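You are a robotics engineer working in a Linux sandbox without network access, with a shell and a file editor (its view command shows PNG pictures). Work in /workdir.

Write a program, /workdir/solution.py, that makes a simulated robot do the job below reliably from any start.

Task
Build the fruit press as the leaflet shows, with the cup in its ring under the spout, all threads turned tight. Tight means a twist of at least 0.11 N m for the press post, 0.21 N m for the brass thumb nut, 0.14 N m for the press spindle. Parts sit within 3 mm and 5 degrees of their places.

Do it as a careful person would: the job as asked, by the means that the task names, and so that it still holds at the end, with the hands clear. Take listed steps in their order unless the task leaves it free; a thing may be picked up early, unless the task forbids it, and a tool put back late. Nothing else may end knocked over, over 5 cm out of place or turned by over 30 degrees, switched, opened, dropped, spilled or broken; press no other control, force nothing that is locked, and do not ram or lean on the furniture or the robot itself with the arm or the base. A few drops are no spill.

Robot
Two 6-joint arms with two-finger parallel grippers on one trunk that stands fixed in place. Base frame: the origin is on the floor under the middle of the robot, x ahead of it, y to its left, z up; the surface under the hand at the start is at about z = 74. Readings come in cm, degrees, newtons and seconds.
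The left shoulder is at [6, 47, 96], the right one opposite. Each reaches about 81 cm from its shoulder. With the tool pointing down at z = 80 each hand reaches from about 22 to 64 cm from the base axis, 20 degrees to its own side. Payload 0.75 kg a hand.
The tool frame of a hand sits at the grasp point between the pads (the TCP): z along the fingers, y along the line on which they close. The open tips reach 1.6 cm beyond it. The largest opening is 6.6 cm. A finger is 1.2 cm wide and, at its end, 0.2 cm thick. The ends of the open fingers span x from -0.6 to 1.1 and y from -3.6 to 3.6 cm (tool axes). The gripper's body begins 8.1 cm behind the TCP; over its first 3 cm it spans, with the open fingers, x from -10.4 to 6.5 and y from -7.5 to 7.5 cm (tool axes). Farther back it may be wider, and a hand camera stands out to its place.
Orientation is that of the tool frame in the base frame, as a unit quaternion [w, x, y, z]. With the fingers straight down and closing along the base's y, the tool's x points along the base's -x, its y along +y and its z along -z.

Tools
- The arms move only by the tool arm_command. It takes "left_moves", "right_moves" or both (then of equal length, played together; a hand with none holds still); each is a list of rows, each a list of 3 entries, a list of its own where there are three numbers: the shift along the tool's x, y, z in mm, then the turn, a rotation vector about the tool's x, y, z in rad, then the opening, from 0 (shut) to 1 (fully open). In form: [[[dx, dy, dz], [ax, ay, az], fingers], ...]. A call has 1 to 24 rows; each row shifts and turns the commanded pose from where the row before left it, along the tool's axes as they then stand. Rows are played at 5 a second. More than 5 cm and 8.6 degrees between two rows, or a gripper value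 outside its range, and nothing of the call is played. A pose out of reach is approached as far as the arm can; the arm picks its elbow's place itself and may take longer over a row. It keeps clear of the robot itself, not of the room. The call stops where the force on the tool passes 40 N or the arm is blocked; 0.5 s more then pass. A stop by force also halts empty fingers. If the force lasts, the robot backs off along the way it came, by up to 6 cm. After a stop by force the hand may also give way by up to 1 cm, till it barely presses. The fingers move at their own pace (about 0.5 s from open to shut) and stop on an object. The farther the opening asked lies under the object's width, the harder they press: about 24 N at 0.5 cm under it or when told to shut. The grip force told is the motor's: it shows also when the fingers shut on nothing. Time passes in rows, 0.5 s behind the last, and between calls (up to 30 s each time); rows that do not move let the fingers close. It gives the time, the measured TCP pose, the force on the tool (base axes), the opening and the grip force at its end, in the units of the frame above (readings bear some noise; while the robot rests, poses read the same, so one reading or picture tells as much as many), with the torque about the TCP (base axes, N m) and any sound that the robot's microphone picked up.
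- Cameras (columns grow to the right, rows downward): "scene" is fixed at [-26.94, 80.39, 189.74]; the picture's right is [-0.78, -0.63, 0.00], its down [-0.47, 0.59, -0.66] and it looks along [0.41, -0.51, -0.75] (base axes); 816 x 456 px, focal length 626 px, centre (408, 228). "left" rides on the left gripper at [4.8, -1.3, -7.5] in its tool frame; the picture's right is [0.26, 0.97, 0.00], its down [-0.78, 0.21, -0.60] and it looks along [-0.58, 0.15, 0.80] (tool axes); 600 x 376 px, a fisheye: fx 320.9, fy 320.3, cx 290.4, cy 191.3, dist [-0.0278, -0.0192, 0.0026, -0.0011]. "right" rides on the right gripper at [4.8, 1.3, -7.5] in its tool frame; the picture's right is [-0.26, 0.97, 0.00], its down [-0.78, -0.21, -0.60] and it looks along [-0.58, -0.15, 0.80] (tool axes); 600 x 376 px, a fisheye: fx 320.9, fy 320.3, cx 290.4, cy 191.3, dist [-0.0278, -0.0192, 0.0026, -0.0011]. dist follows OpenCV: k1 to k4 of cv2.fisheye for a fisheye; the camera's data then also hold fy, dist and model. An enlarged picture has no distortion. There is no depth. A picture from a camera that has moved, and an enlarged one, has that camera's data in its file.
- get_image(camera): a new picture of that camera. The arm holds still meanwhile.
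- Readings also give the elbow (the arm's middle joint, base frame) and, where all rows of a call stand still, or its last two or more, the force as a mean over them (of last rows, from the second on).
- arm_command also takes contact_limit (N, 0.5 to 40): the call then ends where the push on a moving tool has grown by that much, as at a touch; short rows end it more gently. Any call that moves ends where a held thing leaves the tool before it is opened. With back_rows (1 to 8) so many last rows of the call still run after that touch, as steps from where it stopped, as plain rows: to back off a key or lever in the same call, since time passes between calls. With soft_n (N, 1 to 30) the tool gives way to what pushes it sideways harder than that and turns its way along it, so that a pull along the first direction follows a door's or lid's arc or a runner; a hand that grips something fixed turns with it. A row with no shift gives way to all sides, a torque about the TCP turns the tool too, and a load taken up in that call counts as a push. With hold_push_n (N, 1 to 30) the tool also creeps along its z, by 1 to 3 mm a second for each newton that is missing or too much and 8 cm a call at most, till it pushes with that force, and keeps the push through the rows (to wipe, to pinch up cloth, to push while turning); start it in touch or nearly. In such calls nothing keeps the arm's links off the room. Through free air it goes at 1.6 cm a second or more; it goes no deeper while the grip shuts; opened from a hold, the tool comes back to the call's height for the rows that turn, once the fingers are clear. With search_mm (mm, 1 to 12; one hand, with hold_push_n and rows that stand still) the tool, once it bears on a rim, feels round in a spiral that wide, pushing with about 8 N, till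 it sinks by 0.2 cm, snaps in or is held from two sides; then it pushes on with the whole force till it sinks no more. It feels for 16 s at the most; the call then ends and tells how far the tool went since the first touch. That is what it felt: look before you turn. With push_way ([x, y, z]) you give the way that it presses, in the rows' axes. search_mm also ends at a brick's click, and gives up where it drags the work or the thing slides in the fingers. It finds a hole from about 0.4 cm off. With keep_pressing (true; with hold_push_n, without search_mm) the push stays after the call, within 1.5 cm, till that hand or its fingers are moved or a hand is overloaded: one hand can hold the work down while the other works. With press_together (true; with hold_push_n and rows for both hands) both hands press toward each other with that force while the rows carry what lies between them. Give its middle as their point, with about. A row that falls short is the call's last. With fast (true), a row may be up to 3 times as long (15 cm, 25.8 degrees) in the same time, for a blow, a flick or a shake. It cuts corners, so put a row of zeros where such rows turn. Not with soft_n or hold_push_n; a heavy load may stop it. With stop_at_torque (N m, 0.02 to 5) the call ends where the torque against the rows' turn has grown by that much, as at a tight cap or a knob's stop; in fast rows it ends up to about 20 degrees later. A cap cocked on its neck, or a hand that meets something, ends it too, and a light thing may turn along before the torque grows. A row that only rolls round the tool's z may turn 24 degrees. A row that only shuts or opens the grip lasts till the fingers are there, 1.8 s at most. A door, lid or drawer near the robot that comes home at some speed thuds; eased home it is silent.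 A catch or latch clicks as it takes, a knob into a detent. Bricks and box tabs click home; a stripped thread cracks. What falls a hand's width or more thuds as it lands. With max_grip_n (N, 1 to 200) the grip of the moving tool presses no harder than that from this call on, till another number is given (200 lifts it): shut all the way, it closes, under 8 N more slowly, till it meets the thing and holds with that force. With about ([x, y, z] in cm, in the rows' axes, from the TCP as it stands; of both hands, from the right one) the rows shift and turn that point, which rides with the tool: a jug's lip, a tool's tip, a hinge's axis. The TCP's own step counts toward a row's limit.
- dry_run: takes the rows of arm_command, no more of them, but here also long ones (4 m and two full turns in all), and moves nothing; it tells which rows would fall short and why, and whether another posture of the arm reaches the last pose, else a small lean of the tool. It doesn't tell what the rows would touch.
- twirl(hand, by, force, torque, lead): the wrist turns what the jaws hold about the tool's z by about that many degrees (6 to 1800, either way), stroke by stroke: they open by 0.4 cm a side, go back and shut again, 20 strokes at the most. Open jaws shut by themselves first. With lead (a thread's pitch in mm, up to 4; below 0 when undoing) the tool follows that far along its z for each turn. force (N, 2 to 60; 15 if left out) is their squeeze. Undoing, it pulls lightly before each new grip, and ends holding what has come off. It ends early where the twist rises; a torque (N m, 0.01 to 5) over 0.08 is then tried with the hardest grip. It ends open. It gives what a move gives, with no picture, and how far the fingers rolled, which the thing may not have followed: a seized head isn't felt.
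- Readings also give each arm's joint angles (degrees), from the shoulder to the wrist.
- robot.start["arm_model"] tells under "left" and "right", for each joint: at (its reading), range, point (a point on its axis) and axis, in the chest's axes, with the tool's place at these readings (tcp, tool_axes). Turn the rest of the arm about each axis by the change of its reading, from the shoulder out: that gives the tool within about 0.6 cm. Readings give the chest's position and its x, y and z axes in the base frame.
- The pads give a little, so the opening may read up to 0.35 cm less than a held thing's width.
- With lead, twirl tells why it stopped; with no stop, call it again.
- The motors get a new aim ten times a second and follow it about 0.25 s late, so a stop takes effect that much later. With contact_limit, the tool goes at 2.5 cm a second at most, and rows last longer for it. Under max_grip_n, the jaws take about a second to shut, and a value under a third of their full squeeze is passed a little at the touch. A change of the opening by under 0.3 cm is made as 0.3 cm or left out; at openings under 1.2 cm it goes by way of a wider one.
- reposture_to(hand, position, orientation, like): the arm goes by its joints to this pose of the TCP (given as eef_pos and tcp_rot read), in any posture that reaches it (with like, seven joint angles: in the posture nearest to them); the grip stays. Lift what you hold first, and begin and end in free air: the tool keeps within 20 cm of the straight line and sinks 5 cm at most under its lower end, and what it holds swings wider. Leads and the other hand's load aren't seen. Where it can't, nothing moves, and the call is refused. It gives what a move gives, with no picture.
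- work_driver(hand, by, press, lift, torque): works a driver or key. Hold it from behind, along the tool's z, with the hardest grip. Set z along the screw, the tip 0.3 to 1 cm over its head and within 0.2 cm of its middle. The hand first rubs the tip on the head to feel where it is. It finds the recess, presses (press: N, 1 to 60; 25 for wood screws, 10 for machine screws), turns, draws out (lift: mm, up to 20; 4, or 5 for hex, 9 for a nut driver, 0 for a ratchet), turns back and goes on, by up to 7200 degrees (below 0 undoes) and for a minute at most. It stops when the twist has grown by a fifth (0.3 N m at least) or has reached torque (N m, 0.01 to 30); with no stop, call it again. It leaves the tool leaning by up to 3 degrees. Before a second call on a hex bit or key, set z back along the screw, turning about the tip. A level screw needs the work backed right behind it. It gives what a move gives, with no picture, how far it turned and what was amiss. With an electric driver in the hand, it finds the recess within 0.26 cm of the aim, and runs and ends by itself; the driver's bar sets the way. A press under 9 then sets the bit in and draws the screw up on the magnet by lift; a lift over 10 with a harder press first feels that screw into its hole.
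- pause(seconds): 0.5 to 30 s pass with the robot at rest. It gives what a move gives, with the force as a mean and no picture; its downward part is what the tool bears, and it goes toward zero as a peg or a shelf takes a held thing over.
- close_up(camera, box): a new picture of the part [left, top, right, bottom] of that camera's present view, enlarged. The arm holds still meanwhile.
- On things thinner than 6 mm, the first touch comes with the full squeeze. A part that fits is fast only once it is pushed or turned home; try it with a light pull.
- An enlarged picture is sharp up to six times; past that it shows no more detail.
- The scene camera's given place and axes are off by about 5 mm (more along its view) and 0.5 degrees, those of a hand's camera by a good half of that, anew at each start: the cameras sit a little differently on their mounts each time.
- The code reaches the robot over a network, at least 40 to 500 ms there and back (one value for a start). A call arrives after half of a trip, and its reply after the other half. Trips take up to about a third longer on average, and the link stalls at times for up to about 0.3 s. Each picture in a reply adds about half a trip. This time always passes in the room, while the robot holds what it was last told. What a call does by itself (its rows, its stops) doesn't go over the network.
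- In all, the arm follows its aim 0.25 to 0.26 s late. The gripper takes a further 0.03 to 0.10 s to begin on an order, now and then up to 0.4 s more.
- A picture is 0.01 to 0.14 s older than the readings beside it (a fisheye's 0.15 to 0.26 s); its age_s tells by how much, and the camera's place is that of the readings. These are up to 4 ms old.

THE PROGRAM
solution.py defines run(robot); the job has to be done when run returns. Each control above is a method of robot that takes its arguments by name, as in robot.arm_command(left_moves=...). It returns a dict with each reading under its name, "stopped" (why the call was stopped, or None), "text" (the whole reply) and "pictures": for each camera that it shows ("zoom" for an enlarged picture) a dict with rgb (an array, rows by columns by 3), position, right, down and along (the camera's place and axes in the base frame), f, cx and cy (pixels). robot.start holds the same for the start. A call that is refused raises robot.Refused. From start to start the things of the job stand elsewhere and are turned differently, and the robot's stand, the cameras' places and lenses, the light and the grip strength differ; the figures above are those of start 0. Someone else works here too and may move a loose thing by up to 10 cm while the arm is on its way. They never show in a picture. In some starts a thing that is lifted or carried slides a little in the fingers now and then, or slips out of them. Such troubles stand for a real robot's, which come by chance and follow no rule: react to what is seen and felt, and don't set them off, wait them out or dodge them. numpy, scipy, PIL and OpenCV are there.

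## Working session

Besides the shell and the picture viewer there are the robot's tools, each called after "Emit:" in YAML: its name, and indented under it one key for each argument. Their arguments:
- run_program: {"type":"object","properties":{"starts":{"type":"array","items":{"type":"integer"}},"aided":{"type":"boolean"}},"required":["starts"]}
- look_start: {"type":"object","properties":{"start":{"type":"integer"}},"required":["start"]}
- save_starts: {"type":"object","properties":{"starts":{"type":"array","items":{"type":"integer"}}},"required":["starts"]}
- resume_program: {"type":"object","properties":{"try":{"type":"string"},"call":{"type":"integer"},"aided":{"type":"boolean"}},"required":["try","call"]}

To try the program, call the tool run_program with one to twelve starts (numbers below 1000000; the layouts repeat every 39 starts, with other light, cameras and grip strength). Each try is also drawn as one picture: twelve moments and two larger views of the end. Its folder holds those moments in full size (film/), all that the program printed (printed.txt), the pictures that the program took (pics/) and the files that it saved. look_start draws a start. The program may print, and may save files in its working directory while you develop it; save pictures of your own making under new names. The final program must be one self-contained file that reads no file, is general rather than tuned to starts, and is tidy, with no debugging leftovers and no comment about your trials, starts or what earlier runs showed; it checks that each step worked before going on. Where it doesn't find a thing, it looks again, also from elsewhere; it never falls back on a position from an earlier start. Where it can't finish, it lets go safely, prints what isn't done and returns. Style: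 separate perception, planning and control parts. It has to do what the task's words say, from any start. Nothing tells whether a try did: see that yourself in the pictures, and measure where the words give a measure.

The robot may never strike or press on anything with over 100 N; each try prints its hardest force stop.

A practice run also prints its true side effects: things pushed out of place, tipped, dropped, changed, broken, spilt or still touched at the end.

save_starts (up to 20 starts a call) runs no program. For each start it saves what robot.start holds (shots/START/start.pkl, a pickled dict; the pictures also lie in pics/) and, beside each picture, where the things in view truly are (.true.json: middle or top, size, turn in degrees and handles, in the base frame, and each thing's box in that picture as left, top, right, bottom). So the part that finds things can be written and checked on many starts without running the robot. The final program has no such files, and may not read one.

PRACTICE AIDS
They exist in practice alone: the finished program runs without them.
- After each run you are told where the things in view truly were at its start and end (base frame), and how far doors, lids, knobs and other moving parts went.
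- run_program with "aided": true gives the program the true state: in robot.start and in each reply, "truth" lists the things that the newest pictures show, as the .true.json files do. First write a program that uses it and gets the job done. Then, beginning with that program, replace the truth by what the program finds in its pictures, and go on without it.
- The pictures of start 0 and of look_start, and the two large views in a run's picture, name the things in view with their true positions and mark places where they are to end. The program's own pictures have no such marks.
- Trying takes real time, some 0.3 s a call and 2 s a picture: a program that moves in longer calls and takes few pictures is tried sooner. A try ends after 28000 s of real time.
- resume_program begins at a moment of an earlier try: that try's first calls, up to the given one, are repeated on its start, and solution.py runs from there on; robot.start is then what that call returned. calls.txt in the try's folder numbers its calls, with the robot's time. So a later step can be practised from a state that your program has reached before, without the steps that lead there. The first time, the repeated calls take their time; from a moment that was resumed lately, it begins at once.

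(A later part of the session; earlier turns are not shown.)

```bash
cd /workdir; cat src/e_scene.py
```

```text
# ======================================================================================================================
# Perception: what is where
# ======================================================================================================================

class Part:
    """A thing of the job: its pose on the bench or in the press, or else its pose in the tool that holds it."""

    def __init__(self, name, shape):
        self.name, self.shape = name, shape
        self.pose = self.in_tool = self.rack = self.seat = self.grip_width = None

    @property
    def solids(self):
        return [] if self.pose is None else placed(self.pose, self.shape.solids)


class World:
    """All that is known about the bench."""

    def __init__(self, calibration):
        self.calibration = calibration
        self.base = Part("base", BASE)
        self.stave_rack, self.post_rack = Part("stave rack", STAVE_RACK), Part("post rack", POST_RACK)
        self.staves = self._racked("stave", STAVE, self.stave_rack, STAVE_SEATS)
        self.posts = self._racked("post", POST, self.post_rack, POST_SEATS)
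        self.nuts = self._racked("nut", NUT, self.post_rack, NUT_SEATS)
        self.hoop, self.ram, self.yoke = Part("hoop", HOOP), Part("ram", RAM), Part("yoke", YOKE)
        self.spindle, self.cup, self.leaflet = Part("spindle", SPINDLE), Part("cup", CUP), Part("leaflet", LEAFLET)
        self.loose = [self.stave_rack, self.post_rack, self.hoop, self.ram, self.yoke, self.cup, self.leaflet, self.spindle]
        self.parts = [self.base, *self.loose, *self.staves, *self.posts, *self.nuts]
        self.unknown = [block((0, 200), both(200), (0, TABLE + 17))]

    @staticmethod
    def _racked(name, shape, rack, seats):
        parts = [Part(f"{name} {k + 1}", shape) for k in range(len(seats))]
        for part, seat in zip(parts, seats):
            part.rack, part.seat = rack, seat
        return parts

    @property
    def press(self):
        return self.calibration.press

    def contents(self, rack):
        return [part for part in self.parts if part.rack is rack]

    def shape_of(self, part):
        """A part's shape with whatever stands in it."""
        return part.shape.joined([(inner.shape, inner.seat) for inner in self.contents(part)])

    def put(self, part, frame):
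        part.pose = frame
        for inner in self.contents(part):
            inner.pose = None if frame is None else frame @ inner.seat

    def build_in(self, part, seat):
        part.rack, part.seat, part.pose = self.base, seat, self.press @ seat

    def part_solids(self, without=()):
        self.put(self.base, self.press)
        return [solid for part in self.parts if part not in without for solid in part.solids]

    def obstacles(self, without=()):
        """Everything that an arm has to keep off, with all the room that parts not yet found might fill."""
        x, y = self.press[:2, 3]
        solids = room_solids(self.press) + self.part_solids(without) + self.unknown
        if self.leaflet.pose is None:
            solids.append(block((x + 17, 200), (y - 60, y + 5), (0, TABLE + 27)))
        return solids


Finding = namedtuple("Finding", "pose support share")
NOTHING = Finding(np.eye(4), 0.0, 0.0)
UPRIGHT, LYING, FOUND = spread([0.6, 0.6, 0.12], [0.3, 0.3, 3]), spread([0.6, 0.6, 0.5], [10, 6, 4]), 0.42


def footprint(picture, bench):
    """The middle and half sizes of the piece of the bench (lowest and highest corner) that a picture shows."""
    cells = np.stack([*grid(*(np.arange(bench[0][i], bench[1][i] + 1, 2.0) for i in (0, 1))), ], 1)
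    cells = cells[picture.shows(np.eye(4), np.c_[cells, np.full(len(cells), TABLE + 2)])]
    return ((cells.min(0) + cells.max(0)) / 2, np.ptp(cells, axis=0) / 2 + 3) if len(cells) > 20 else None


def finding_in(picture, shape, guess, doubt):
    """How well a shape, fitted near a guess, agrees with the edges and colours of one picture."""
    fit = fit_shape([picture], shape, guess, doubt)
    share = fit.seen / len(shape.edges)
    return Finding(fit.pose, fit.support * min(1, 0.2 + colour_support(picture, shape, fit.pose)), share * (fit.seen >= 20))


def confirmed(pictures, shape, guess, doubt):
    """Fits a shape in each picture by itself, as the cameras' poses disagree a little, and blends what they find."""
    findings = [finding_in(picture, shape, guess, doubt) for picture in pictures]
    supports, shares = np.array([finding[1:] for finding in findings]).T
    weights = shares * supports ** 4 + 1e-9
    twist = weights @ to_twist(inv(guess) @ np.array([finding.pose for finding in findings])) / weights.sum()
    return Finding(guess @ from_twist(twist), shares ** 2 @ supports / ((shares ** 2).sum() + 0.02), shares.sum())


def find_shape(pictures, shape, bench, taken=(), levels=(TABLE,), doubt=UPRIGHT, yaws=None):
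    """The pose on a piece of the bench, clear of some solids, at which a shape agrees best with some pictures."""
    leads, taken, balls = [], Solids(taken), balls_in(shape.solids)
    for picture in pictures:
        area = footprint(picture, bench)
        for level in levels if area else ():
            leads += [(*lead, picture) for lead in likely_places(picture, shape, area, yaws, level, count=3)]
    leads = [lead for lead in leads if (bench[0] < lead[1][:2, 3]).all() and (lead[1][:2, 3] < bench[1]).all()
             and taken.clearance(moved(lead[1], balls[:, :3])[None], balls[:, 3], 1) > -1.3]
    findings = [finding_in(picture, shape, guess, doubt) for _, guess, picture in sorted(leads, key=lambda lead: -lead[0])[:10]]
    distinct = []
    for finding in sorted(findings, key=lambda finding: -finding.support * finding.share / (finding.share + 0.1)):
        if len(distinct) < 3 and all(norm(finding.pose[:3, 3] - other[:3, 3]) > 1.5 for other in distinct):
            distinct.append(finding.pose)
    return max((confirmed(pictures, shape, guess, doubt) for guess in distinct), key=lambda found: found.support, default=NOTHING)


class Eyes:
    """Takes pictures with the hands' cameras and keeps the calibration and the world up to date with them."""

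    def __init__(self, robot, world, arms):
        self.robot, self.world, self.arms, self.calibration = robot, world, arms, world.calibration
        self.zoom = Zoom(robot.start["pictures"]["left"])
        self.scene = self.press_in_scene = None

    def _aim(self, picture, without=()):
        """Gives a picture its camera's true pose and all that may hide something from it, but for some parts."""
        without = [inner for part in without for inner in (part, *self.world.contents(part))]
        if picture.anchored is None:
            picture.camera = self.arms[picture.hand].chain.camera(picture.joints)
        else:
            picture.camera = self.world.press @ picture.anchored
        picture.hiders = picture.robot_solids + room_solids(self.world.press)[1:2] + self.world.part_solids(without)
        picture.hiders += [solid for part, solids in picture.loads if part not in without for solid in solids]
        return picture

    def photograph(self, hand, points, margin=0.04, without=()):
        """An enlarged picture that holds some points."""
        arm, mount = self.arms[hand], self.arms[hand].chain.mount
        box = self.zoom.box_for(moved(inv(arm.tool @ mount), points), margin)
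        picture = Picture(self.robot.close_up(camera=hand, box=box)["pictures"]["zoom"])
        picture.hand, picture.joints, picture.anchored = hand, arm.joints, None
        for sign in (1, -1):
            picture.cover(moved(inv(mount), finger_corners(arm.width, sign, (1.7, -4.4, -5.6))), 0.012 * picture.focal)
        picture.robot_solids = [solid for other in self.arms.values() if other is not arm
                                for solid in other.solids]
        picture.loads = [(other.load, other.load_solids) for other in self.arms.values() if other.load]
        return self._aim(picture, without)

    def _from_scene(self, data):
        """A picture of the scene camera, with the arms covered up."""
        picture = Picture(data)
        for solid in (solid for arm in self.arms.values() for solid in arm.solids):
            picture.cover(moved(inv(picture.camera), corners_of(solid)), 1)
        picture.hand, picture.robot_solids, picture.loads = "scene", [], []
        return picture

    def overview(self, reply):
        """Finds the press roughly in the picture of the scene camera. Tells whether that worked."""
        self.scene = self._from_scene(reply["pictures"]["scene"])
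        found = find_shape([self.scene], BASE, np.array([(25, -25), (72, 35)]), doubt=spread([1, 1, 0.3], [0.4, 0.4, 3]),
                           yaws=np.arange(-20, 21, 4.0))
        if found.support > 0.25:
            self.calibration.expect(found.pose[:2, 3], 2.0 if found.support > 0.55 else 4.0)
        return found.support > 0.55

    def align_scene(self):
        """Measures where the scene camera takes the press to be, once the press's true place is known."""
        self.press_in_scene = press = self.world.press
        fit = fit_shape([self.overlook(press[:3, 3], 18)], BASE, press, spread([1.5, 1.5, 0.7], [0.4, 0.4, 1]))
        note("scene", support=fit.support, err=to_twist(inv(press) @ fit.pose))
        if fit.support > 0.5:
            self.press_in_scene = fit.pose

    def overlook(self, place, within):
        """An enlarged piece of the scene camera's view that shows the bench round a place."""
        points = corners_of(block(both(within), both(within), (0, within), standing(*place[:2], TABLE)))
        pixels = self.scene.pixels(moved(inv(self.scene.stated), points)).clip(0, self.scene.size).astype(int)
        box = [*pixels.min(0).tolist(), *pixels.max(0).tolist()]
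        picture = self._from_scene(self.robot.close_up(camera="scene", box=box)["pictures"]["zoom"])
        picture.anchored = inv(self.press_in_scene) @ picture.stated
        return picture

    def sight_press(self, hand):
        """Looks at the press and calibrates with it. Tells whether it was seen."""
        calibration, arm = self.calibration, self.arms[hand]
        doubt = calibration.doubt(hand, arm.joints)
        off = math.sqrt(np.trace(doubt[:3, :3])) + 10 * math.sqrt(np.trace(doubt[3:, 3:]))
        corners = [corners_of(solid) for solid in BASE.solids if off > 0.3 or solid[0][2, 3] > 2]
        picture = self.photograph(hand, moved(calibration.press, np.vstack(corners)), 0.02 + min(0.3, off / 50), [self.world.base])
        fit = fit_shape([picture], BASE, calibration.press, 2 * doubt)
        if fit.support < 0.7 and off > 0.25:
            area, yaws = (calibration.press[:3, 3], min(30, 3 + 2 * off)), yaw_of(calibration.press) + np.arange(-9, 10, 3.0)
            leads = [lead for lift in (-3, -1.5, 0, 1.5, 3) for lead in likely_places(picture, BASE, area, yaws, TABLE + lift, 0.4, 2)]
            fits = [fit_shape([picture], BASE, guess, spread(1, 3)) for _, guess in sorted(leads, key=lambda lead: -lead[0])[:3]]
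            fit = max([fit, *fits], key=lambda fit: fit.support * (fit.seen >= 60))
        note("press", hand, off=off, support=fit.support, seen=fit.seen, err=to_twist(inv(calibration.press) @ fit.pose) * [1, 1, 1, 57, 57, 57], show=(picture, BASE, fit.pose), quiet=off < 0.3 and fit.support > 0.7)
        if fit.seen < 60 or fit.support < (0.7 if off > 0.25 else 0.55):
            return False
        calibration.add(hand, arm.joints, inv(picture.camera) @ fit.pose, fit.information)
        return True

    def at_press(self, hand, points):
        """A close picture of some points by the press, its camera anchored to the press as it shows there."""
        world, picture = self.world, self.photograph(hand, points, 0.15, [self.world.base])
        shape, doubt = world.shape_of(world.base), self.calibration.doubt(hand, picture.joints)
        fit = fit_shape([picture], shape, world.press, 3 * doubt)
        note("anchor", hand, support=fit.support, seen=fit.seen, err=to_twist(inv(world.press) @ fit.pose) * [1, 1, 1, 57, 57, 57], show=(picture, shape, fit.pose))
        if fit.seen >= 40 and fit.support > 0.45:
            seen = inv(picture.camera) @ fit.pose
            if fit.support > 0.6:
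                self.calibration.add(hand, picture.joints, seen, fit.information)
            picture.anchored = inv(seen)
        return picture

    def measure(self, part, pictures, guess, doubts):
        """The pose of a part that is about where it is guessed to be, or None. A wider doubt has to pay off."""
        pictures, fit = [self._aim(picture, [part]) for picture in pictures], None
        for doubt in doubts:
            if fit is None or fit.support < 0.75:
                wider = fit_shape(pictures, part.shape, guess, doubt)
                fit = wider if fit is None or (wider.support > fit.support + 0.05 and wider.seen > 0.7 * fit.seen) else fit
        for picture in pictures:
            note("measure", part.name, picture.hand, support=fit.support, seen=fit.seen, err=to_twist(inv(guess) @ fit.pose) * [1, 1, 1, 57, 57, 57], show=(picture, part.shape, fit.pose))
        return fit.pose if fit.seen >= 12 and fit.support > 0.45 else None

    def measure_load(self, arm, pictures):
        """Measures how a hand holds its load. Tells whether the load was seen."""
        guess, pads = arm.load_pose, arm.tool @ shift(PAD_MIDDLE, 0, 1.0)
        seen = self.measure(arm.load, pictures, guess, [spread_about(guess, pads, [slide, 0.1, slide], [1.2, swing, 1.2])
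                                                        for slide, swing in ((0.25, 3), (0.3, 7), (0.6, 14))])
        if seen is not None:
            arm.load.in_tool = inv(arm.tool) @ seen
        return seen is not None

    def locate(self, hand, part):
        """Looks closely at a part, and at the rack that it stands in. Tells whether it is still about there."""
        world = self.world
        picture = self.photograph(hand, moved(part.pose, part.shape.corners), 0.25 if part.rack else 0.1)
        if part.rack:
            stages = [(part.rack, world.shape_of(part.rack), [0.6, 0.6, 0.12], [0.3, 0.3, 3]),
                      (part, part.shape, [0.1, 0.1, 0.05], [1.5, 1.5, 2])]
        elif lean_of(part.pose) < 20:
            stages = [(part, part.shape, [0.6, 0.6, 0.12], [1, 1, 3])]
        else:
            stages = [(part, part.shape.lying, 0.5, 7)]
            dump_case("lying", [self._aim(picture, [part])], guess=part.pose, tool=self.arms[hand].tool, press=world.press)
        for seen, shape, shifts, degrees in stages:
            doubt = spread_about(seen.pose, pose(moved(seen.pose, seen.shape.middle)), shifts, degrees)
            fit = fit_shape([self._aim(picture, [seen])], shape, seen.pose, doubt)
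            note("locate", seen.name, support=fit.support, seen=fit.seen, err=to_twist(inv(seen.pose) @ fit.pose) * [1, 1, 1, 57, 57, 57], show=(picture, shape, fit.pose))
            if fit.seen < 12 or fit.support < 0.4:
                return False
            world.put(seen, fit.pose)
        return True

    def scan(self, hand):
        """A wide picture of what lies beyond the fingers."""
        return self.photograph(hand, moved(self.arms[hand].chain.camera(self.arms[hand].joints), [(-0.65, -1.1, 1), (0.65, 0.2, 1)]), 0)

    def search(self, part, pictures, near=None):
        """Looks for a loose part in some pictures: all over the bench, or near a place. Tells whether it was found."""
        world, middle = self.world, self.world.press[:2, 3]
        bench = (middle - [25, 63], middle + [40, 63]) if near is None else (near[:2] - 14, near[:2] + 14)
        pictures, taken = [self._aim(picture, [part]) for picture in pictures], world.part_solids([part, *world.contents(part)])
        if part is world.spindle:
            findings = [self._racked_spindle(pictures)]
        else:
            yaws = np.arange(-40, 41, 2.0) if part is world.leaflet else None
            findings = [find_shape(pictures, world.shape_of(part), bench, taken, yaws=yaws)]
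        for rest in part.shape.rests:
            laid = Shape(part.shape.spacing).joined([(part.shape.lying, rest)])
            found = find_shape(pictures, laid, bench, taken, (TABLE, TABLE + BOARD_TOP), LYING)
            findings.append(found._replace(pose=found.pose @ rest))
        found = max(findings, key=lambda found: found.support)
        note("search", part.name, support=found.support, at=found.pose[:3, 3], yaw=yaw_of(found.pose), lean=lean_of(found.pose))
        if found.support > FOUND:
            world.put(part, found.pose)
        return found.support > FOUND

    def _racked_spindle(self, pictures):
        if self.world.post_rack.pose is None:
            return NOTHING
        upright, doubt = self.world.post_rack.pose @ SPINDLE_SEAT, spread([0.4, 0.4, 0.15], [1, 1, 10])
        picture = max(pictures, key=lambda picture: picture.shows(upright, SPINDLE.edges[:, :3]).sum())
        turned = [finding_in(picture, SPINDLE, upright @ turn("z", yaw), doubt) for yaw in range(0, 180, 20)]
        return confirmed(pictures, SPINDLE, max(turned, key=lambda found: found.support).pose, doubt)
```

```bash
cd /workdir; cat src/f_planning.py
```

```text
# ======================================================================================================================
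# Planning: free paths, viewpoints and grasps
# ======================================================================================================================

TAKING_GAP, SWEEP_GAP, RELEASE_GAP, LIFT, HANDOVER_COST = 0.55, 0.5, 0.3, 2.8, 3.0


class Stuck(Exception):
    """A step cannot be done the way it was tried."""


class Space:
    """The room that one arm has among some solids, with a given opening and perhaps a load (solids in the tool's frame)."""

    def __init__(self, chain, solids, opening=FULL_OPENING, load=()):
        self.chain, self.solids = chain, Solids(solids)
        self.groups = [finger_balls(opening), body_balls(chain.hand) + [0, 0, 0, 0.2]] + ([balls_in(load)] if load else [])

    def clearance(self, joints, enough=3.0):
        """How far the arm keeps from everything in each posture; far below zero where it cannot take the posture."""
        result = np.full(len(joints), -9.0)
        able = joint_room(joints) > -3
        if able.any():
            elbow, wrist, tool = self.chain.frames(joints[able])
            links = np.concatenate([moved(frame, np.outer(np.linspace(*ends, 6), UP))
                                    for frame, ends in ((elbow, (-20, 0)), (wrist, (-25, -3)))], 1)
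            sets = [(moved(tool, balls[:, :3]), balls[:, 3]) for balls in self.groups] + [(links, 3.5)]
            result[able] = np.min([self.solids.clearance(*balls, enough) for balls in sets], 0)
        return result

    def route(self, start, goal, margin=2.5):
        """A joint path that keeps the margin, or near its ends as much of it as the ends have; or None."""
        ends = np.array([start, goal])
        places, rooms = self.chain.tool(ends)[:, :3, 3], self.clearance(ends, margin)

        def free(path):
            away = norm(self.chain.tool(path)[:, None, :3, 3] - places, axis=2)
            needed = np.minimum((rooms - 0.15 * np.abs(rooms) - 0.1 + 0.15 * away).min(1), margin - 0.1)
            return self.clearance(path, margin) >= needed

        def leg(first, second):
            return np.linspace(first, second, 2 + int(np.abs((second - first) * [1, 1, 1, 0.4, 0.4, 0.25]).max() / 1.2))

        if free(leg(start, goal)).all():
            return leg(start, goal)
        random = np.random.default_rng(0)
        lifted = [self.chain.joints_for(shift(z=rise) @ tool @ shift(z=-back))
                  for tool in self.chain.tool(ends) for rise, back in ((4, 0), (9, 0), (0, 5), (7, 5), (15, 8))]
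        blends = [start + (goal - start) * share for share in (0, 0.3, 0.7, 1)]
        raised = [q + [0, -back, -up, 0, 0, 0] for q in blends for back, up in ((12, -5), (25, -8), (40, -15), (15, 15))]
        loose = start + (goal - start) * random.random((40, 1)) + random.normal([0, -25, 5, 0, 0, 0], 18, (40, 6))
        nodes = np.vstack([lifted, raised, loose])
        nodes = nodes[joint_room(nodes) > 0]
        nodes = np.vstack([ends, nodes[free(nodes)]])
        lengths = norm((nodes[:, None] - nodes) * [1, 1, 0.8, 0.3, 0.4, 0.3], axis=2) + 6
        checked = {}
        while len(checked) < 250:
            order = shortest_way(lengths)
            if not order:
                break
            for pair in zip(order, order[1:]):
                if pair not in checked:
                    checked[pair] = free(leg(*nodes[list(pair)])).all()
                if not checked[pair]:
                    lengths[pair] = lengths[pair[::-1]] = np.inf
                    break
            else:
                return np.vstack([leg(nodes[i], nodes[j]) for i, j in zip(order, order[1:])])
        return None


def shortest_way(lengths):
    """The nodes on the shortest way from node 0 to node 1."""
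    costs, before = lengths[0].copy(), np.zeros(len(lengths), int)
    for _ in range(5):
        through = costs[:, None] + lengths
        before = np.where(through.min(0) < costs, through.argmin(0), before)
        costs = np.minimum(costs, through.min(0))
    order = [1] if np.isfinite(costs[1]) else []
    while order and order[0] != 0:
        order.insert(0, int(before[order[0]]))
    return order


def viewpoints(space, target, distances, margin=3.0):
    """Postures in which the hand's camera has a point in clear view beyond the fingers, and their distances."""
    swing, tilt, roll, distance = grid(np.arange(-75, 76, 25), np.arange(0, 61, 12), np.arange(-150, 151, 30), distances)
    tools = pointing((0, 0, 0), space.chain.bearing_to(target) + swing, tilt, roll)
    sight = np.array([-0.1, 0.05 * space.chain.side, 1.0])
    tools[:, :3, 3] = target - np.einsum("nij,nj->ni", tools[:, :3, :3], space.chain.mount[:3, 3] + np.outer(distance, sight))
    joints = space.chain.joints_for(tools)
    able = np.flatnonzero(joint_room(joints) > 3)
    able = able[space.clearance(joints[able], margin) >= margin]
    return joints[able], distance[able]


def side_view(space, present, points, hiders, other_eye, across, avoid=()):
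    """A posture from which a hand's camera sees some points well: from another side than another eye does, as nearly
    as may be along a line across, and not from the places to avoid."""
    target, hiders = points.mean(0), Solids(hiders)
    postures = np.vstack([present, viewpoints(space, target, (24, 32), 5.0)[0]])
    cameras = space.chain.camera(postures)
    sights, other = cameras[:, :3, 3] - target, (other_eye - target) / norm(other_eye - target)
    ways = sights / norm(sights, axis=1, keepdims=True)
    merits = 40 * norm(np.cross(ways, other), axis=1).clip(None, 0.85) + 30 * np.abs(ways @ across).clip(None, 0.65)
    merits -= 0.7 * norm(sights, axis=1) + 0.08 * np.abs(postures - present).max(1)
    for place in avoid:
        merits -= 2 * (12 - norm(cameras[:, :3, 3] - place, axis=1)).clip(0)
    ahead = moved(inv(cameras[0]), target)
    in_view = ahead[2] > 15 and abs(ahead[0]) < 0.55 * ahead[2] and -0.95 < ahead[1] / ahead[2] < -0.1
    merits[0] += 8 if in_view and space.clearance(present[None], 4.0)[0] >= 4 else -np.inf
    best = np.argsort(-merits)[:120]
    merits = merits[best] - [50 * hiders.hide(camera[:3, 3], points).mean() for camera in cameras[best]]
    note("side view", merit=merits.max(), stay=best[merits.argmax()] == 0, sight=sights[best[merits.argmax()]], across=abs(ways[best[merits.argmax()]] @ across))
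    return postures[best[merits.argmax()]] if np.isfinite(merits.max()) else None


def way_up(chain, joints, height):
    """A joint path that takes the fingers straight up, swinging them out only as far as the arm's reach asks."""
    tool, path = chain.tool(joints), [joints]
    bearing, tilt = chain.bearing_to(tool[:3, 3]), 0
    for z in np.arange(tool[2, 3] + 1, height + 1):
        for tilt in np.arange(tilt, 90, 1.0):
            swung = turn("z", bearing) @ turn("y", -tilt) @ turn("z", -bearing) @ tool
            posture = chain.joints_for(pose((*tool[:2, 3], z), swung[:3, :3]))
            if posture[2] > 35 and posture[4] < 118:
                path.append(posture)
                break


def parking(hand):
    return DRAWN[hand].joints_for(pointing((30, 41 * SIDES[hand], 118), -14 * SIDES[hand], 10))




def posture_cost(joints):
    """Grows as a joint nears an end of its range or the arm straightens; endless where no room is left to correct."""
    room = joint_room(joints)
    return np.where(room < 3, np.inf, ((13 - room).clip(0) / 6) ** 2 + ((48 - joints[..., 2]).clip(0) / 14) ** 2)


def opening_for(width, gap):
    return min(FULL_OPENING, width + 2 * gap)


def grip_costs(chain, solids, grips, frames, away, gap):
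    """The cost of each grip on a part in each of some poses: the open hand comes and goes along its fingers, the
    part along a shift that leads away."""
    tools = frames @ np.array([grip.tool for grip in grips])[:, None]
    widths, costs = (np.array([grip[k] for grip in grips])[:, None] for k in (1, 2))
    postures = [chain.joints_for(tools @ shift(z=-back)) for back in (0, 2, 5)]
    ends = [postures[0], postures[2], chain.joints_for(pose(away) @ tools)]
    costs = costs + np.max([posture_cost(joints) for joints in ends], 0) + 1.2 * (1 + tools[..., 2, 2])
    costs[np.ptp(ends, axis=0).max(-1) > 60] = np.inf
    for width in np.unique(widths):
        space, clear = Space(chain, solids, opening_for(width, gap)), np.full(costs.shape, 0.6)
        for joints in postures:
            chosen = np.isfinite(costs) & (widths == width) & (clear > 0.05)
            clear[chosen] = np.minimum(clear[chosen], space.clearance(joints[chosen], 0.6))
        costs += np.where(clear > 0.05, ((0.6 - clear) / 0.4) ** 2, np.inf)
    return costs


def other_hand(hand):
    return "left" if hand == "right" else "right"


def putting_costs(chain, solids, shape, grips, target):
    """The cost of each grip for each seat of a target and each way round that the part fits there."""
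    return np.stack([cost + grip_costs(chain, solids, grips, seat @ shape.symmetries,
                                       target.hover + UP * max(0, target.mouth - seat[2, 3]), RELEASE_GAP)
                     for seat, cost in zip(target.seats, target.costs)], 1)


def in_world(target, press):
    return target._replace(seats=[press @ seat for seat in target.seats], mouth=target.mouth + press[2, 3])


def meeting(giver, taker, held, shape, costs, solids):
    """Where one hand, holding a part, can give it to the other, whose grips have some costs.

    Gives the cost of that, the giver's joints and the taker's grip, or None."""
    offers = []
    in_the_way = Solids(placed(held.tool, hand_solids(held.width, 2 * RELEASE_GAP))
                        + placed(held.tool @ shift(z=-3), hand_solids(held.width + 2 * RELEASE_GAP)))
    for k in np.argsort(costs)[:min(60, np.isfinite(costs).sum())]:
        grip = shape.grips[k]
        balls, tools = np.vstack([finger_balls(opening_for(grip.width, TAKING_GAP)), body_balls(taker.hand)]), shape.symmetries @ grip.tool
        room = np.min([in_the_way.clearance(moved(tools @ shift(z=-back), balls[:, :3]), balls[:, 3], 1.5) for back in (0, 3)], 0)
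        offers += [Grip(tool, grip.width, costs[k] + 1.5 - free) for tool, free in zip(tools, room) if free > 0.3]
    offers = sorted(offers, key=lambda grip: grip.cost)[:150]
    x, y, z, swing, tilt, roll = grid((29, 37), (-9, 0, 9), (106,), (-45, -20, 0, 20, 45), (5, 20, 35, 50, 65), (-75, -45, -20, 0, 20, 45, 75))
    tools = pointing(np.c_[x, y, z], swing - 60 * giver.side, tilt, roll)
    postures = giver.joints_for(tools)
    ease = posture_cost(postures) + posture_cost(giver.joints_for(tools @ shift(z=-5)))
    postures, frames, ease = postures[ease < 2], tools[ease < 2] @ inv(held.tool), ease[ease < 2]
    if not offers:
        return None
    takes = frames @ np.array([grip.tool for grip in offers])[:, None]
    totals = np.array([grip.cost for grip in offers])[:, None] + ease + 3 * (1 - np.abs(frames[:, 2, 2]))
    totals += np.maximum(posture_cost(taker.joints_for(takes)), posture_cost(taker.joints_for(takes @ shift(z=-5))))
    for offer, place in zip(*np.unravel_index(np.argsort(totals, axis=None)[:min(40, np.isfinite(totals).sum())], totals.shape)):
        giving = Space(giver, solids, held.width, placed(inv(held.tool), shape.solids))
        taking = Space(taker, solids + giver.solids(postures[place], held.width)[:2])
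        if min(giving.clearance(postures[place][None]), taking.clearance(taker.joints_for(takes[offer, place])[None])) > 2:
            return totals[offer, place], postures[place], offers[offer]
    return None


Pick = namedtuple("Pick", "cost hand part grip")


def plan_pick(world, parts, target):
    """The hand, the part out of some alike and the grip with which a target is best served."""
    shape, target, picks, takes, puts = parts[0].shape, in_world(target, world.press), [], {}, {}
    variants = np.concatenate([shape.symmetries @ lean for lean in [np.eye(4), *shape.leans]])
    frames = np.concatenate([part.pose @ variants for part in parts])
    chains = world.calibration.chains
    for hand, chain in chains.items():
        takes[hand] = grip_costs(chain, world.obstacles(parts if len(parts) == 1 else ()), shape.grips, frames, LIFT * UP, TAKING_GAP)
        takes[hand] += np.tile(np.arange(len(variants)) >= len(shape.symmetries), len(parts))
        puts[hand] = putting_costs(chain, world.obstacles(parts), shape, shape.grips, target).min((1, 2))

    def pick(hand, k, cost):
        part, variant = divmod(takes[hand][k].argmin(), len(variants))
        return Pick(cost + takes[hand][k].min(), hand, parts[part], (variants[variant], shape.grips[k]))

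    for hand in SIDES:
        k = (takes[hand].min(1) + puts[hand]).argmin()
        picks.append(pick(hand, k, puts[hand][k]))
    for hand in SIDES:
        ease = takes[hand].min(1)
        for k in np.argsort(ease + np.random.default_rng(0).random(len(ease)))[:8]:
            if ease[k] + HANDOVER_COST + puts[other_hand(hand)].min() < min(pick.cost for pick in picks):
                met = meeting(chains[hand], chains[other_hand(hand)], shape.grips[k], shape, puts[other_hand(hand)], world.obstacles(parts))
                picks += [pick(hand, k, HANDOVER_COST + met[0])] if met else []
    best = min(picks, key=lambda pick: pick.cost)
    if not np.isfinite(best.cost):
        raise Stuck(f"no grip brings the {parts[0].name} to its place")
    return best



class Sweep(namedtuple("Sweep", "merit hand hold tilt bearings")):
    """How a hand turns a round part: its tilt, and the bearings that it passes in one stroke, clockwise."""

    def tools(self, frames, bearings):
        return frames @ pinching((0, 0, self.hold.height), bearings, self.tilt, self.hold.depth)


def nimble(joints):
    """Whether postures are far enough from the ends of the joints' ranges and from a straight elbow or wrist."""
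    return (joint_room(joints) > 4) & (joints[..., 2] > 36) & (joints[..., 4] > 18)


def longest_run(able, joints):
    """The indices of the longest stretch of a round of postures that an arm can pass in one go."""
    runs = [[]]
    for k in np.tile(np.arange(len(able)), 2):
        if not able[k] or np.abs(joints[k] - joints[k - 1]).max() > 15:
            runs.append([])
        runs[-1] += [k] * int(able[k])
    return max(runs, key=len)


def plan_sweep(chain, solids, frames, hold):
    """The best way for an arm to turn a part that sinks from the first pose to the last."""
    space, bearings, sweeps = Space(chain, solids, opening_for(hold.width, SWEEP_GAP)), np.arange(180, -180, -5.0), []
    for tilt in range(-70, 71, 5):
        sweep = Sweep(0, chain.hand, hold, tilt, bearings)
        postures = [chain.joints_for(sweep.tools(frame, bearings)) for frame in frames]
        able = nimble(np.array(postures)).all(0)
        for joints in postures:
            able[able] = space.clearance(joints[able], 0.3) >= 0.3
        run = longest_run(able, postures[0])
        if len(run) > 4:
            span = 5 * (len(run) - 1)
            sweeps.append(sweep._replace(merit=min(span, 200) - abs(tilt), bearings=bearings[run[0]] - np.arange(0, span + 1, 5)))
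    return max(sweeps, default=None)


class Crank(namedtuple("Crank", "merit hand bearing tilt first")):
    """How shut fingers push the spindle's bar round: their bearing and tilt, and the azimuth at which a stroke begins."""

    RADIUS, DIP, SPAN, LEAD, HOP = 3.3, 1.0, 210, 57, shift(z=3.2)

    def tools(self, foot, angles):
        """The tool's poses at some angles of a stroke, for a spindle whose foot is at a given place."""
        places = moved(standing(*foot, self.first - np.asarray(angles)), (self.RADIUS, 0, BAR_HEIGHT))
        return pinching(places, self.bearing, self.tilt, self.DIP / math.cos(math.radians(self.tilt)))


def plan_crank(chain, solids, top, home):
    """The best way for an arm to crank the spindle, whose foot sinks from one place to another."""
    bearing, angles, cranks = chain.bearing_to(top), np.arange(0, Crank.SPAN + 1, 10), []
    high, low = Space(chain, solids + placed(pose(top), SPINDLE.solids[:2]), 0), Space(chain, solids, 0)
    for tilt, early in itertools.product(range(0, 61, 5), (75, 90, 105)):
        crank = Crank(-tilt - early / 10, chain.hand, bearing, tilt, bearing + 180 + early)
        postures = chain.joints_for(np.array([crank.tools(top, angles), crank.tools(home, angles), Crank.HOP @ crank.tools(top, angles)]))
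        if nimble(postures).all() and min(high.clearance(postures[0]).min(), low.clearance(postures[1]).min()) > 0.2:
            cranks.append(crank)
    return max(cranks, default=None)
```

```bash
cd /workdir; cat src/g_control.py
```

```text
# ======================================================================================================================
# Control
# ======================================================================================================================

JOINT_STIFFNESS = np.array([140, 140, 140, 17.5, 17.5, 17.5])


def tool_reading(reply, hand):
    w, *axis = reply[hand + "_tcp_rot"]
    return from_twist([*reply[hand + "_eef_pos"], *(np.array(axis) / norm(axis) * 2 * math.atan2(norm(axis), w))])


def joint_reading(reply, hand):
    """The joint readings, sharpened with the finer reading of the tool's pose."""
    joints = np.delete(reply[hand + "_joint angles"], 2).astype(float)
    weights = np.array([1 / 0.01] * 3 + [1 / 0.002] * 3)
    rates = DRAWN[hand].jacobian(joints) * weights[:, None]
    error = to_twist(inv(DRAWN[hand].tool(joints)) @ tool_reading(reply, hand)) * weights
    return joints + np.linalg.solve(rates.T @ rates + np.eye(6) / 0.1 ** 2, rates.T @ error)


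def usual_trail(hand, joints, load=0.0):
    """By how much the joints trail their commands when falling (first row) and rising, through friction, the arm's
    weight and that of a load (N)."""
    tools = DRAWN[hand].tool(joints + np.degrees(0.001) * np.eye(7, 6, -1))
    own, outer = ((heights[1:] - heights[0]) / 0.001 for heights in ((tools @ shift(z=z))[:, 2, 3] for z in (-10, 1)))
    friction = [0.16, 0.05, 0.31, 0.18, 0.18, 0.2] + np.abs(own) * [0, 0.015, 0.005, 0.009, 0, 0]
    return own * [0, 0.0224, 0.0141, 0.052, 0.03, 0] + load * outer / JOINT_STIFFNESS + np.outer([-1, 1], friction)


def resampled(path, stations, marks):
    return np.stack([np.interp(marks, stations, angles) for angles in path.T], 1)


class Arm:
    """Moves one arm along joint paths.

    Friction makes each joint trail its command, so the command leads it by what it has trailed in that direction."""

    JUMP = np.array([0.13, 0.2, 0.25, 0.45, 0.33, 0.4])
    ROW_GRAIN = np.array([0.01] * 3 + [0.0001] * 3)

    def __init__(self, robot, chain):
        self.robot, self.chain, self.hand = robot, chain, chain.hand
        self.extra_trail, self.rising = np.zeros((2, 6)), np.zeros(6, int)
        self.opening = self.sent_opening = FULL_OPENING
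        self.load, self.in_step = None, False
        self._take(robot.start)
        self.sent = tool_reading(robot.start, self.hand)

    def _take(self, reply):
        self.joints = joint_reading(reply, self.hand)
        self.width, self.stopped = reply[self.hand + "_gripper_width"], reply.get("stopped")
        self.force, self.torque = (np.array(reply[self.hand + key]) for key in ("_wrist_force", "_ft_torque"))

    @property
    def tool(self):
        return self.chain.tool(self.joints)

    @property
    def solids(self):
        return self.chain.solids(self.joints, self.width)

    @property
    def load_pose(self):
        return self.tool @ self.load.in_tool

    @property
    def load_solids(self):
        return placed(self.load_pose, self.load.shape.solids) if self.load else []

    def _trail(self, joints):
        return usual_trail(self.hand, joints, self.load.shape.weight if self.load else 0) + self.extra_trail

    def get_in_step(self):
        """Rows are steps from the robot's commanded pose, which is only known after it was given in full."""
        command = self.joints + self._trail(self.joints).mean(0)
        tool = DRAWN[self.hand].tool(command)
        self._take(self.robot.reposture_to(hand=self.hand, position=tool[:3, 3].tolist(), orientation=quaternion_of(tool),
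                                           like=np.insert(command, 2, 0).tolist()))
        self.sent, self.in_step = tool, True

    def _play(self, commands, **options):
        """Sends commanded joint angles as rows, after one that waits for the fingers if their opening is new."""
        sent, rows = self.sent, []
        for tool in [sent] * (self.opening != self.sent_opening) + list(DRAWN[self.hand].tool(commands)):
            far, turned = gap_between(sent, tool)
            for pieces in range(1 + int(max(far / 4.9, turned / 8.5)), 0, -1):
                step = np.round(to_twist(inv(sent) @ tool) / pieces / self.ROW_GRAIN) * self.ROW_GRAIN
                sent = sent @ from_twist(step)
                rows.append(([(10 * step[:3]).tolist(), step[3:].tolist(), min(1.0, self.opening / FULL_OPENING)], sent))
        for first in range(0, len(rows), 24):
            moves, ends = zip(*rows[first:first + 24])
            reply = self.robot.arm_command(**{self.hand + "_moves": list(moves)}, **options)
            self._take(reply)
            self.sent, self.sent_opening = ends[-1], self.opening
            if self.stopped:
                self.sent, self.in_step = tool_reading(reply, self.hand), False
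                return

    @property
    def _command(self):
        command = DRAWN[self.hand].joints_for(self.sent)
        return self.joints if np.isnan(command).any() else self.joints + wrapped(command - self.joints)

    def _commands(self, postures):
        """The commands that bring the joints to each posture in turn."""
        commands, reached = [self._command], self.joints.copy()
        for goal in postures:
            going = np.abs(goal - reached) > 0.15 * self.JUMP
            self.rising[going], reached[going] = (goal > reached)[going], goal[going]
            commands.append(np.where(going, reached + self._trail(reached)[self.rising, range(6)], commands[-1]))
        return np.array(commands[1:])

    def _learn(self, before):
        """Takes note of how far the joints trail after a move through free air."""
        surprise = self._command - self.joints - self._trail(self.joints)[self.rising, range(6)]
        slid = (2 * self.rising - 1) * (self.joints - before) > 0.8 * self.JUMP
        self.extra_trail[self.rising, range(6)] += 0.1 * surprise.clip(-1, 1) * slid

    def follow(self, path, pace=1.0, free=True, **options):
        """Runs along a joint path, starting and ending gently. Tells whether it got to the end."""
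        pieces = 1 + int(np.abs(np.diff(path, axis=0)).max() / 6)
        path = resampled(path, np.arange(len(path)), np.linspace(0, len(path) - 1, (len(path) - 1) * pieces + 1))
        far, turned = gap_between(*(self.chain.tool(part) for part in (path[:-1], path[1:])))
        run = np.r_[0, np.cumsum(np.max([far / 3.2, turned / 6.2, np.abs(np.diff(path, axis=0)).max(1) / 9], 0))] / pace
        legs = max(1, math.ceil(run[-1] / 19))
        ramp = np.ones(1)
        while ramp.sum() < run[-1] / legs:
            ramp = np.minimum(1, 0.3 * np.minimum(np.arange(len(ramp) + 1), np.arange(len(ramp), -1, -1)) + 0.3)
        for leg in range(legs):
            marks = (leg + np.cumsum(ramp) / ramp.sum()) * run[-1] / legs
            before = self.joints
            self._play(self._commands(resampled(path, run, marks)), **options)
            if self.stopped:
                return False
            if free and self.in_step:
                self._learn(before)
        return True

    def _postures(self, tools):
        postures = self.chain.joints_for(tools)
        if not joint_room(postures).min() > -4 or np.abs(np.diff([self.joints, *postures], axis=0)).max() > 90:
            raise Stuck(f"the way is out of the {self.hand} arm's reach")
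        return postures

    def trace(self, tools, pace=0.4, free=True, **options):
        """Takes the tool through a series of poses."""
        return self.follow(np.vstack([self.joints, self._postures(tools)]), pace, free, **options)

    def line(self, goal, pace=0.4, free=True, **options):
        far, turned = gap_between(self.tool, goal)
        return self.trace(between(self.tool, goal, np.linspace(0, 1, 2 + int(far + turned / 3))[1:]), pace, free, **options)

    def withdraw(self, distance, pace):
        """Draws the hand back along its fingers, as far as its joints allow."""
        path = self.chain.joints_for(self.tool @ shift(z=-np.linspace(0, distance, 11)))
        able = np.minimum.accumulate(joint_room(path)) > min(0, joint_room(self.joints) - 0.5)
        if able.sum() > 1:
            self.follow(path[able], pace)

    def approach(self, goal, back, points, within, tries=6, loose=(0, 0, 0), sunk=np.inf):
        """Slides the tool to a goal from a shift back, till points that ride with it land within some distance of
        their places, not counting a loose direction, or have sunk so far against it. Tells how far off they are.

        A sticking joint cannot creep, so each correction takes a new run-up."""
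        loose, aim = np.array(loose, float), goal
        for attempt in range(tries):
            shares = [1, 1, 0.65, 0.3, 0] if attempt else [1, 0.65, 0.3, 0]
            self._play(self._commands(self._postures(pose(np.outer(shares, back)) @ aim)))
            short = loose @ (self.tool - goal)[:3, 3]
            landed = pose(-short * loose) @ self.tool
            misses = moved(landed, points) - moved(goal, points)
            off = norm(misses - np.outer(misses @ loose, loose), axis=1).max()
            note("approach", attempt, off=off, miss=(moved(self.tool, points) - moved(goal, points)).mean(0), force=self.force)
            if off < within or -short > sunk or self.stopped or attempt == tries - 1:
                break
            aim = aim @ from_twist(0.55 * to_twist(inv(landed) @ goal))
        self.bias = inv(goal) @ aim
        return off

    def relax(self):
        """Takes the push off whatever the tool leans on, leaving the joints where they are."""
        self._play((self.joints + self._trail(self.joints).mean(0))[None])

    def open_to(self, opening, **options):
        self.opening, self.sent_opening = opening, None
        self._play(np.zeros((0, 6)), **options)
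```

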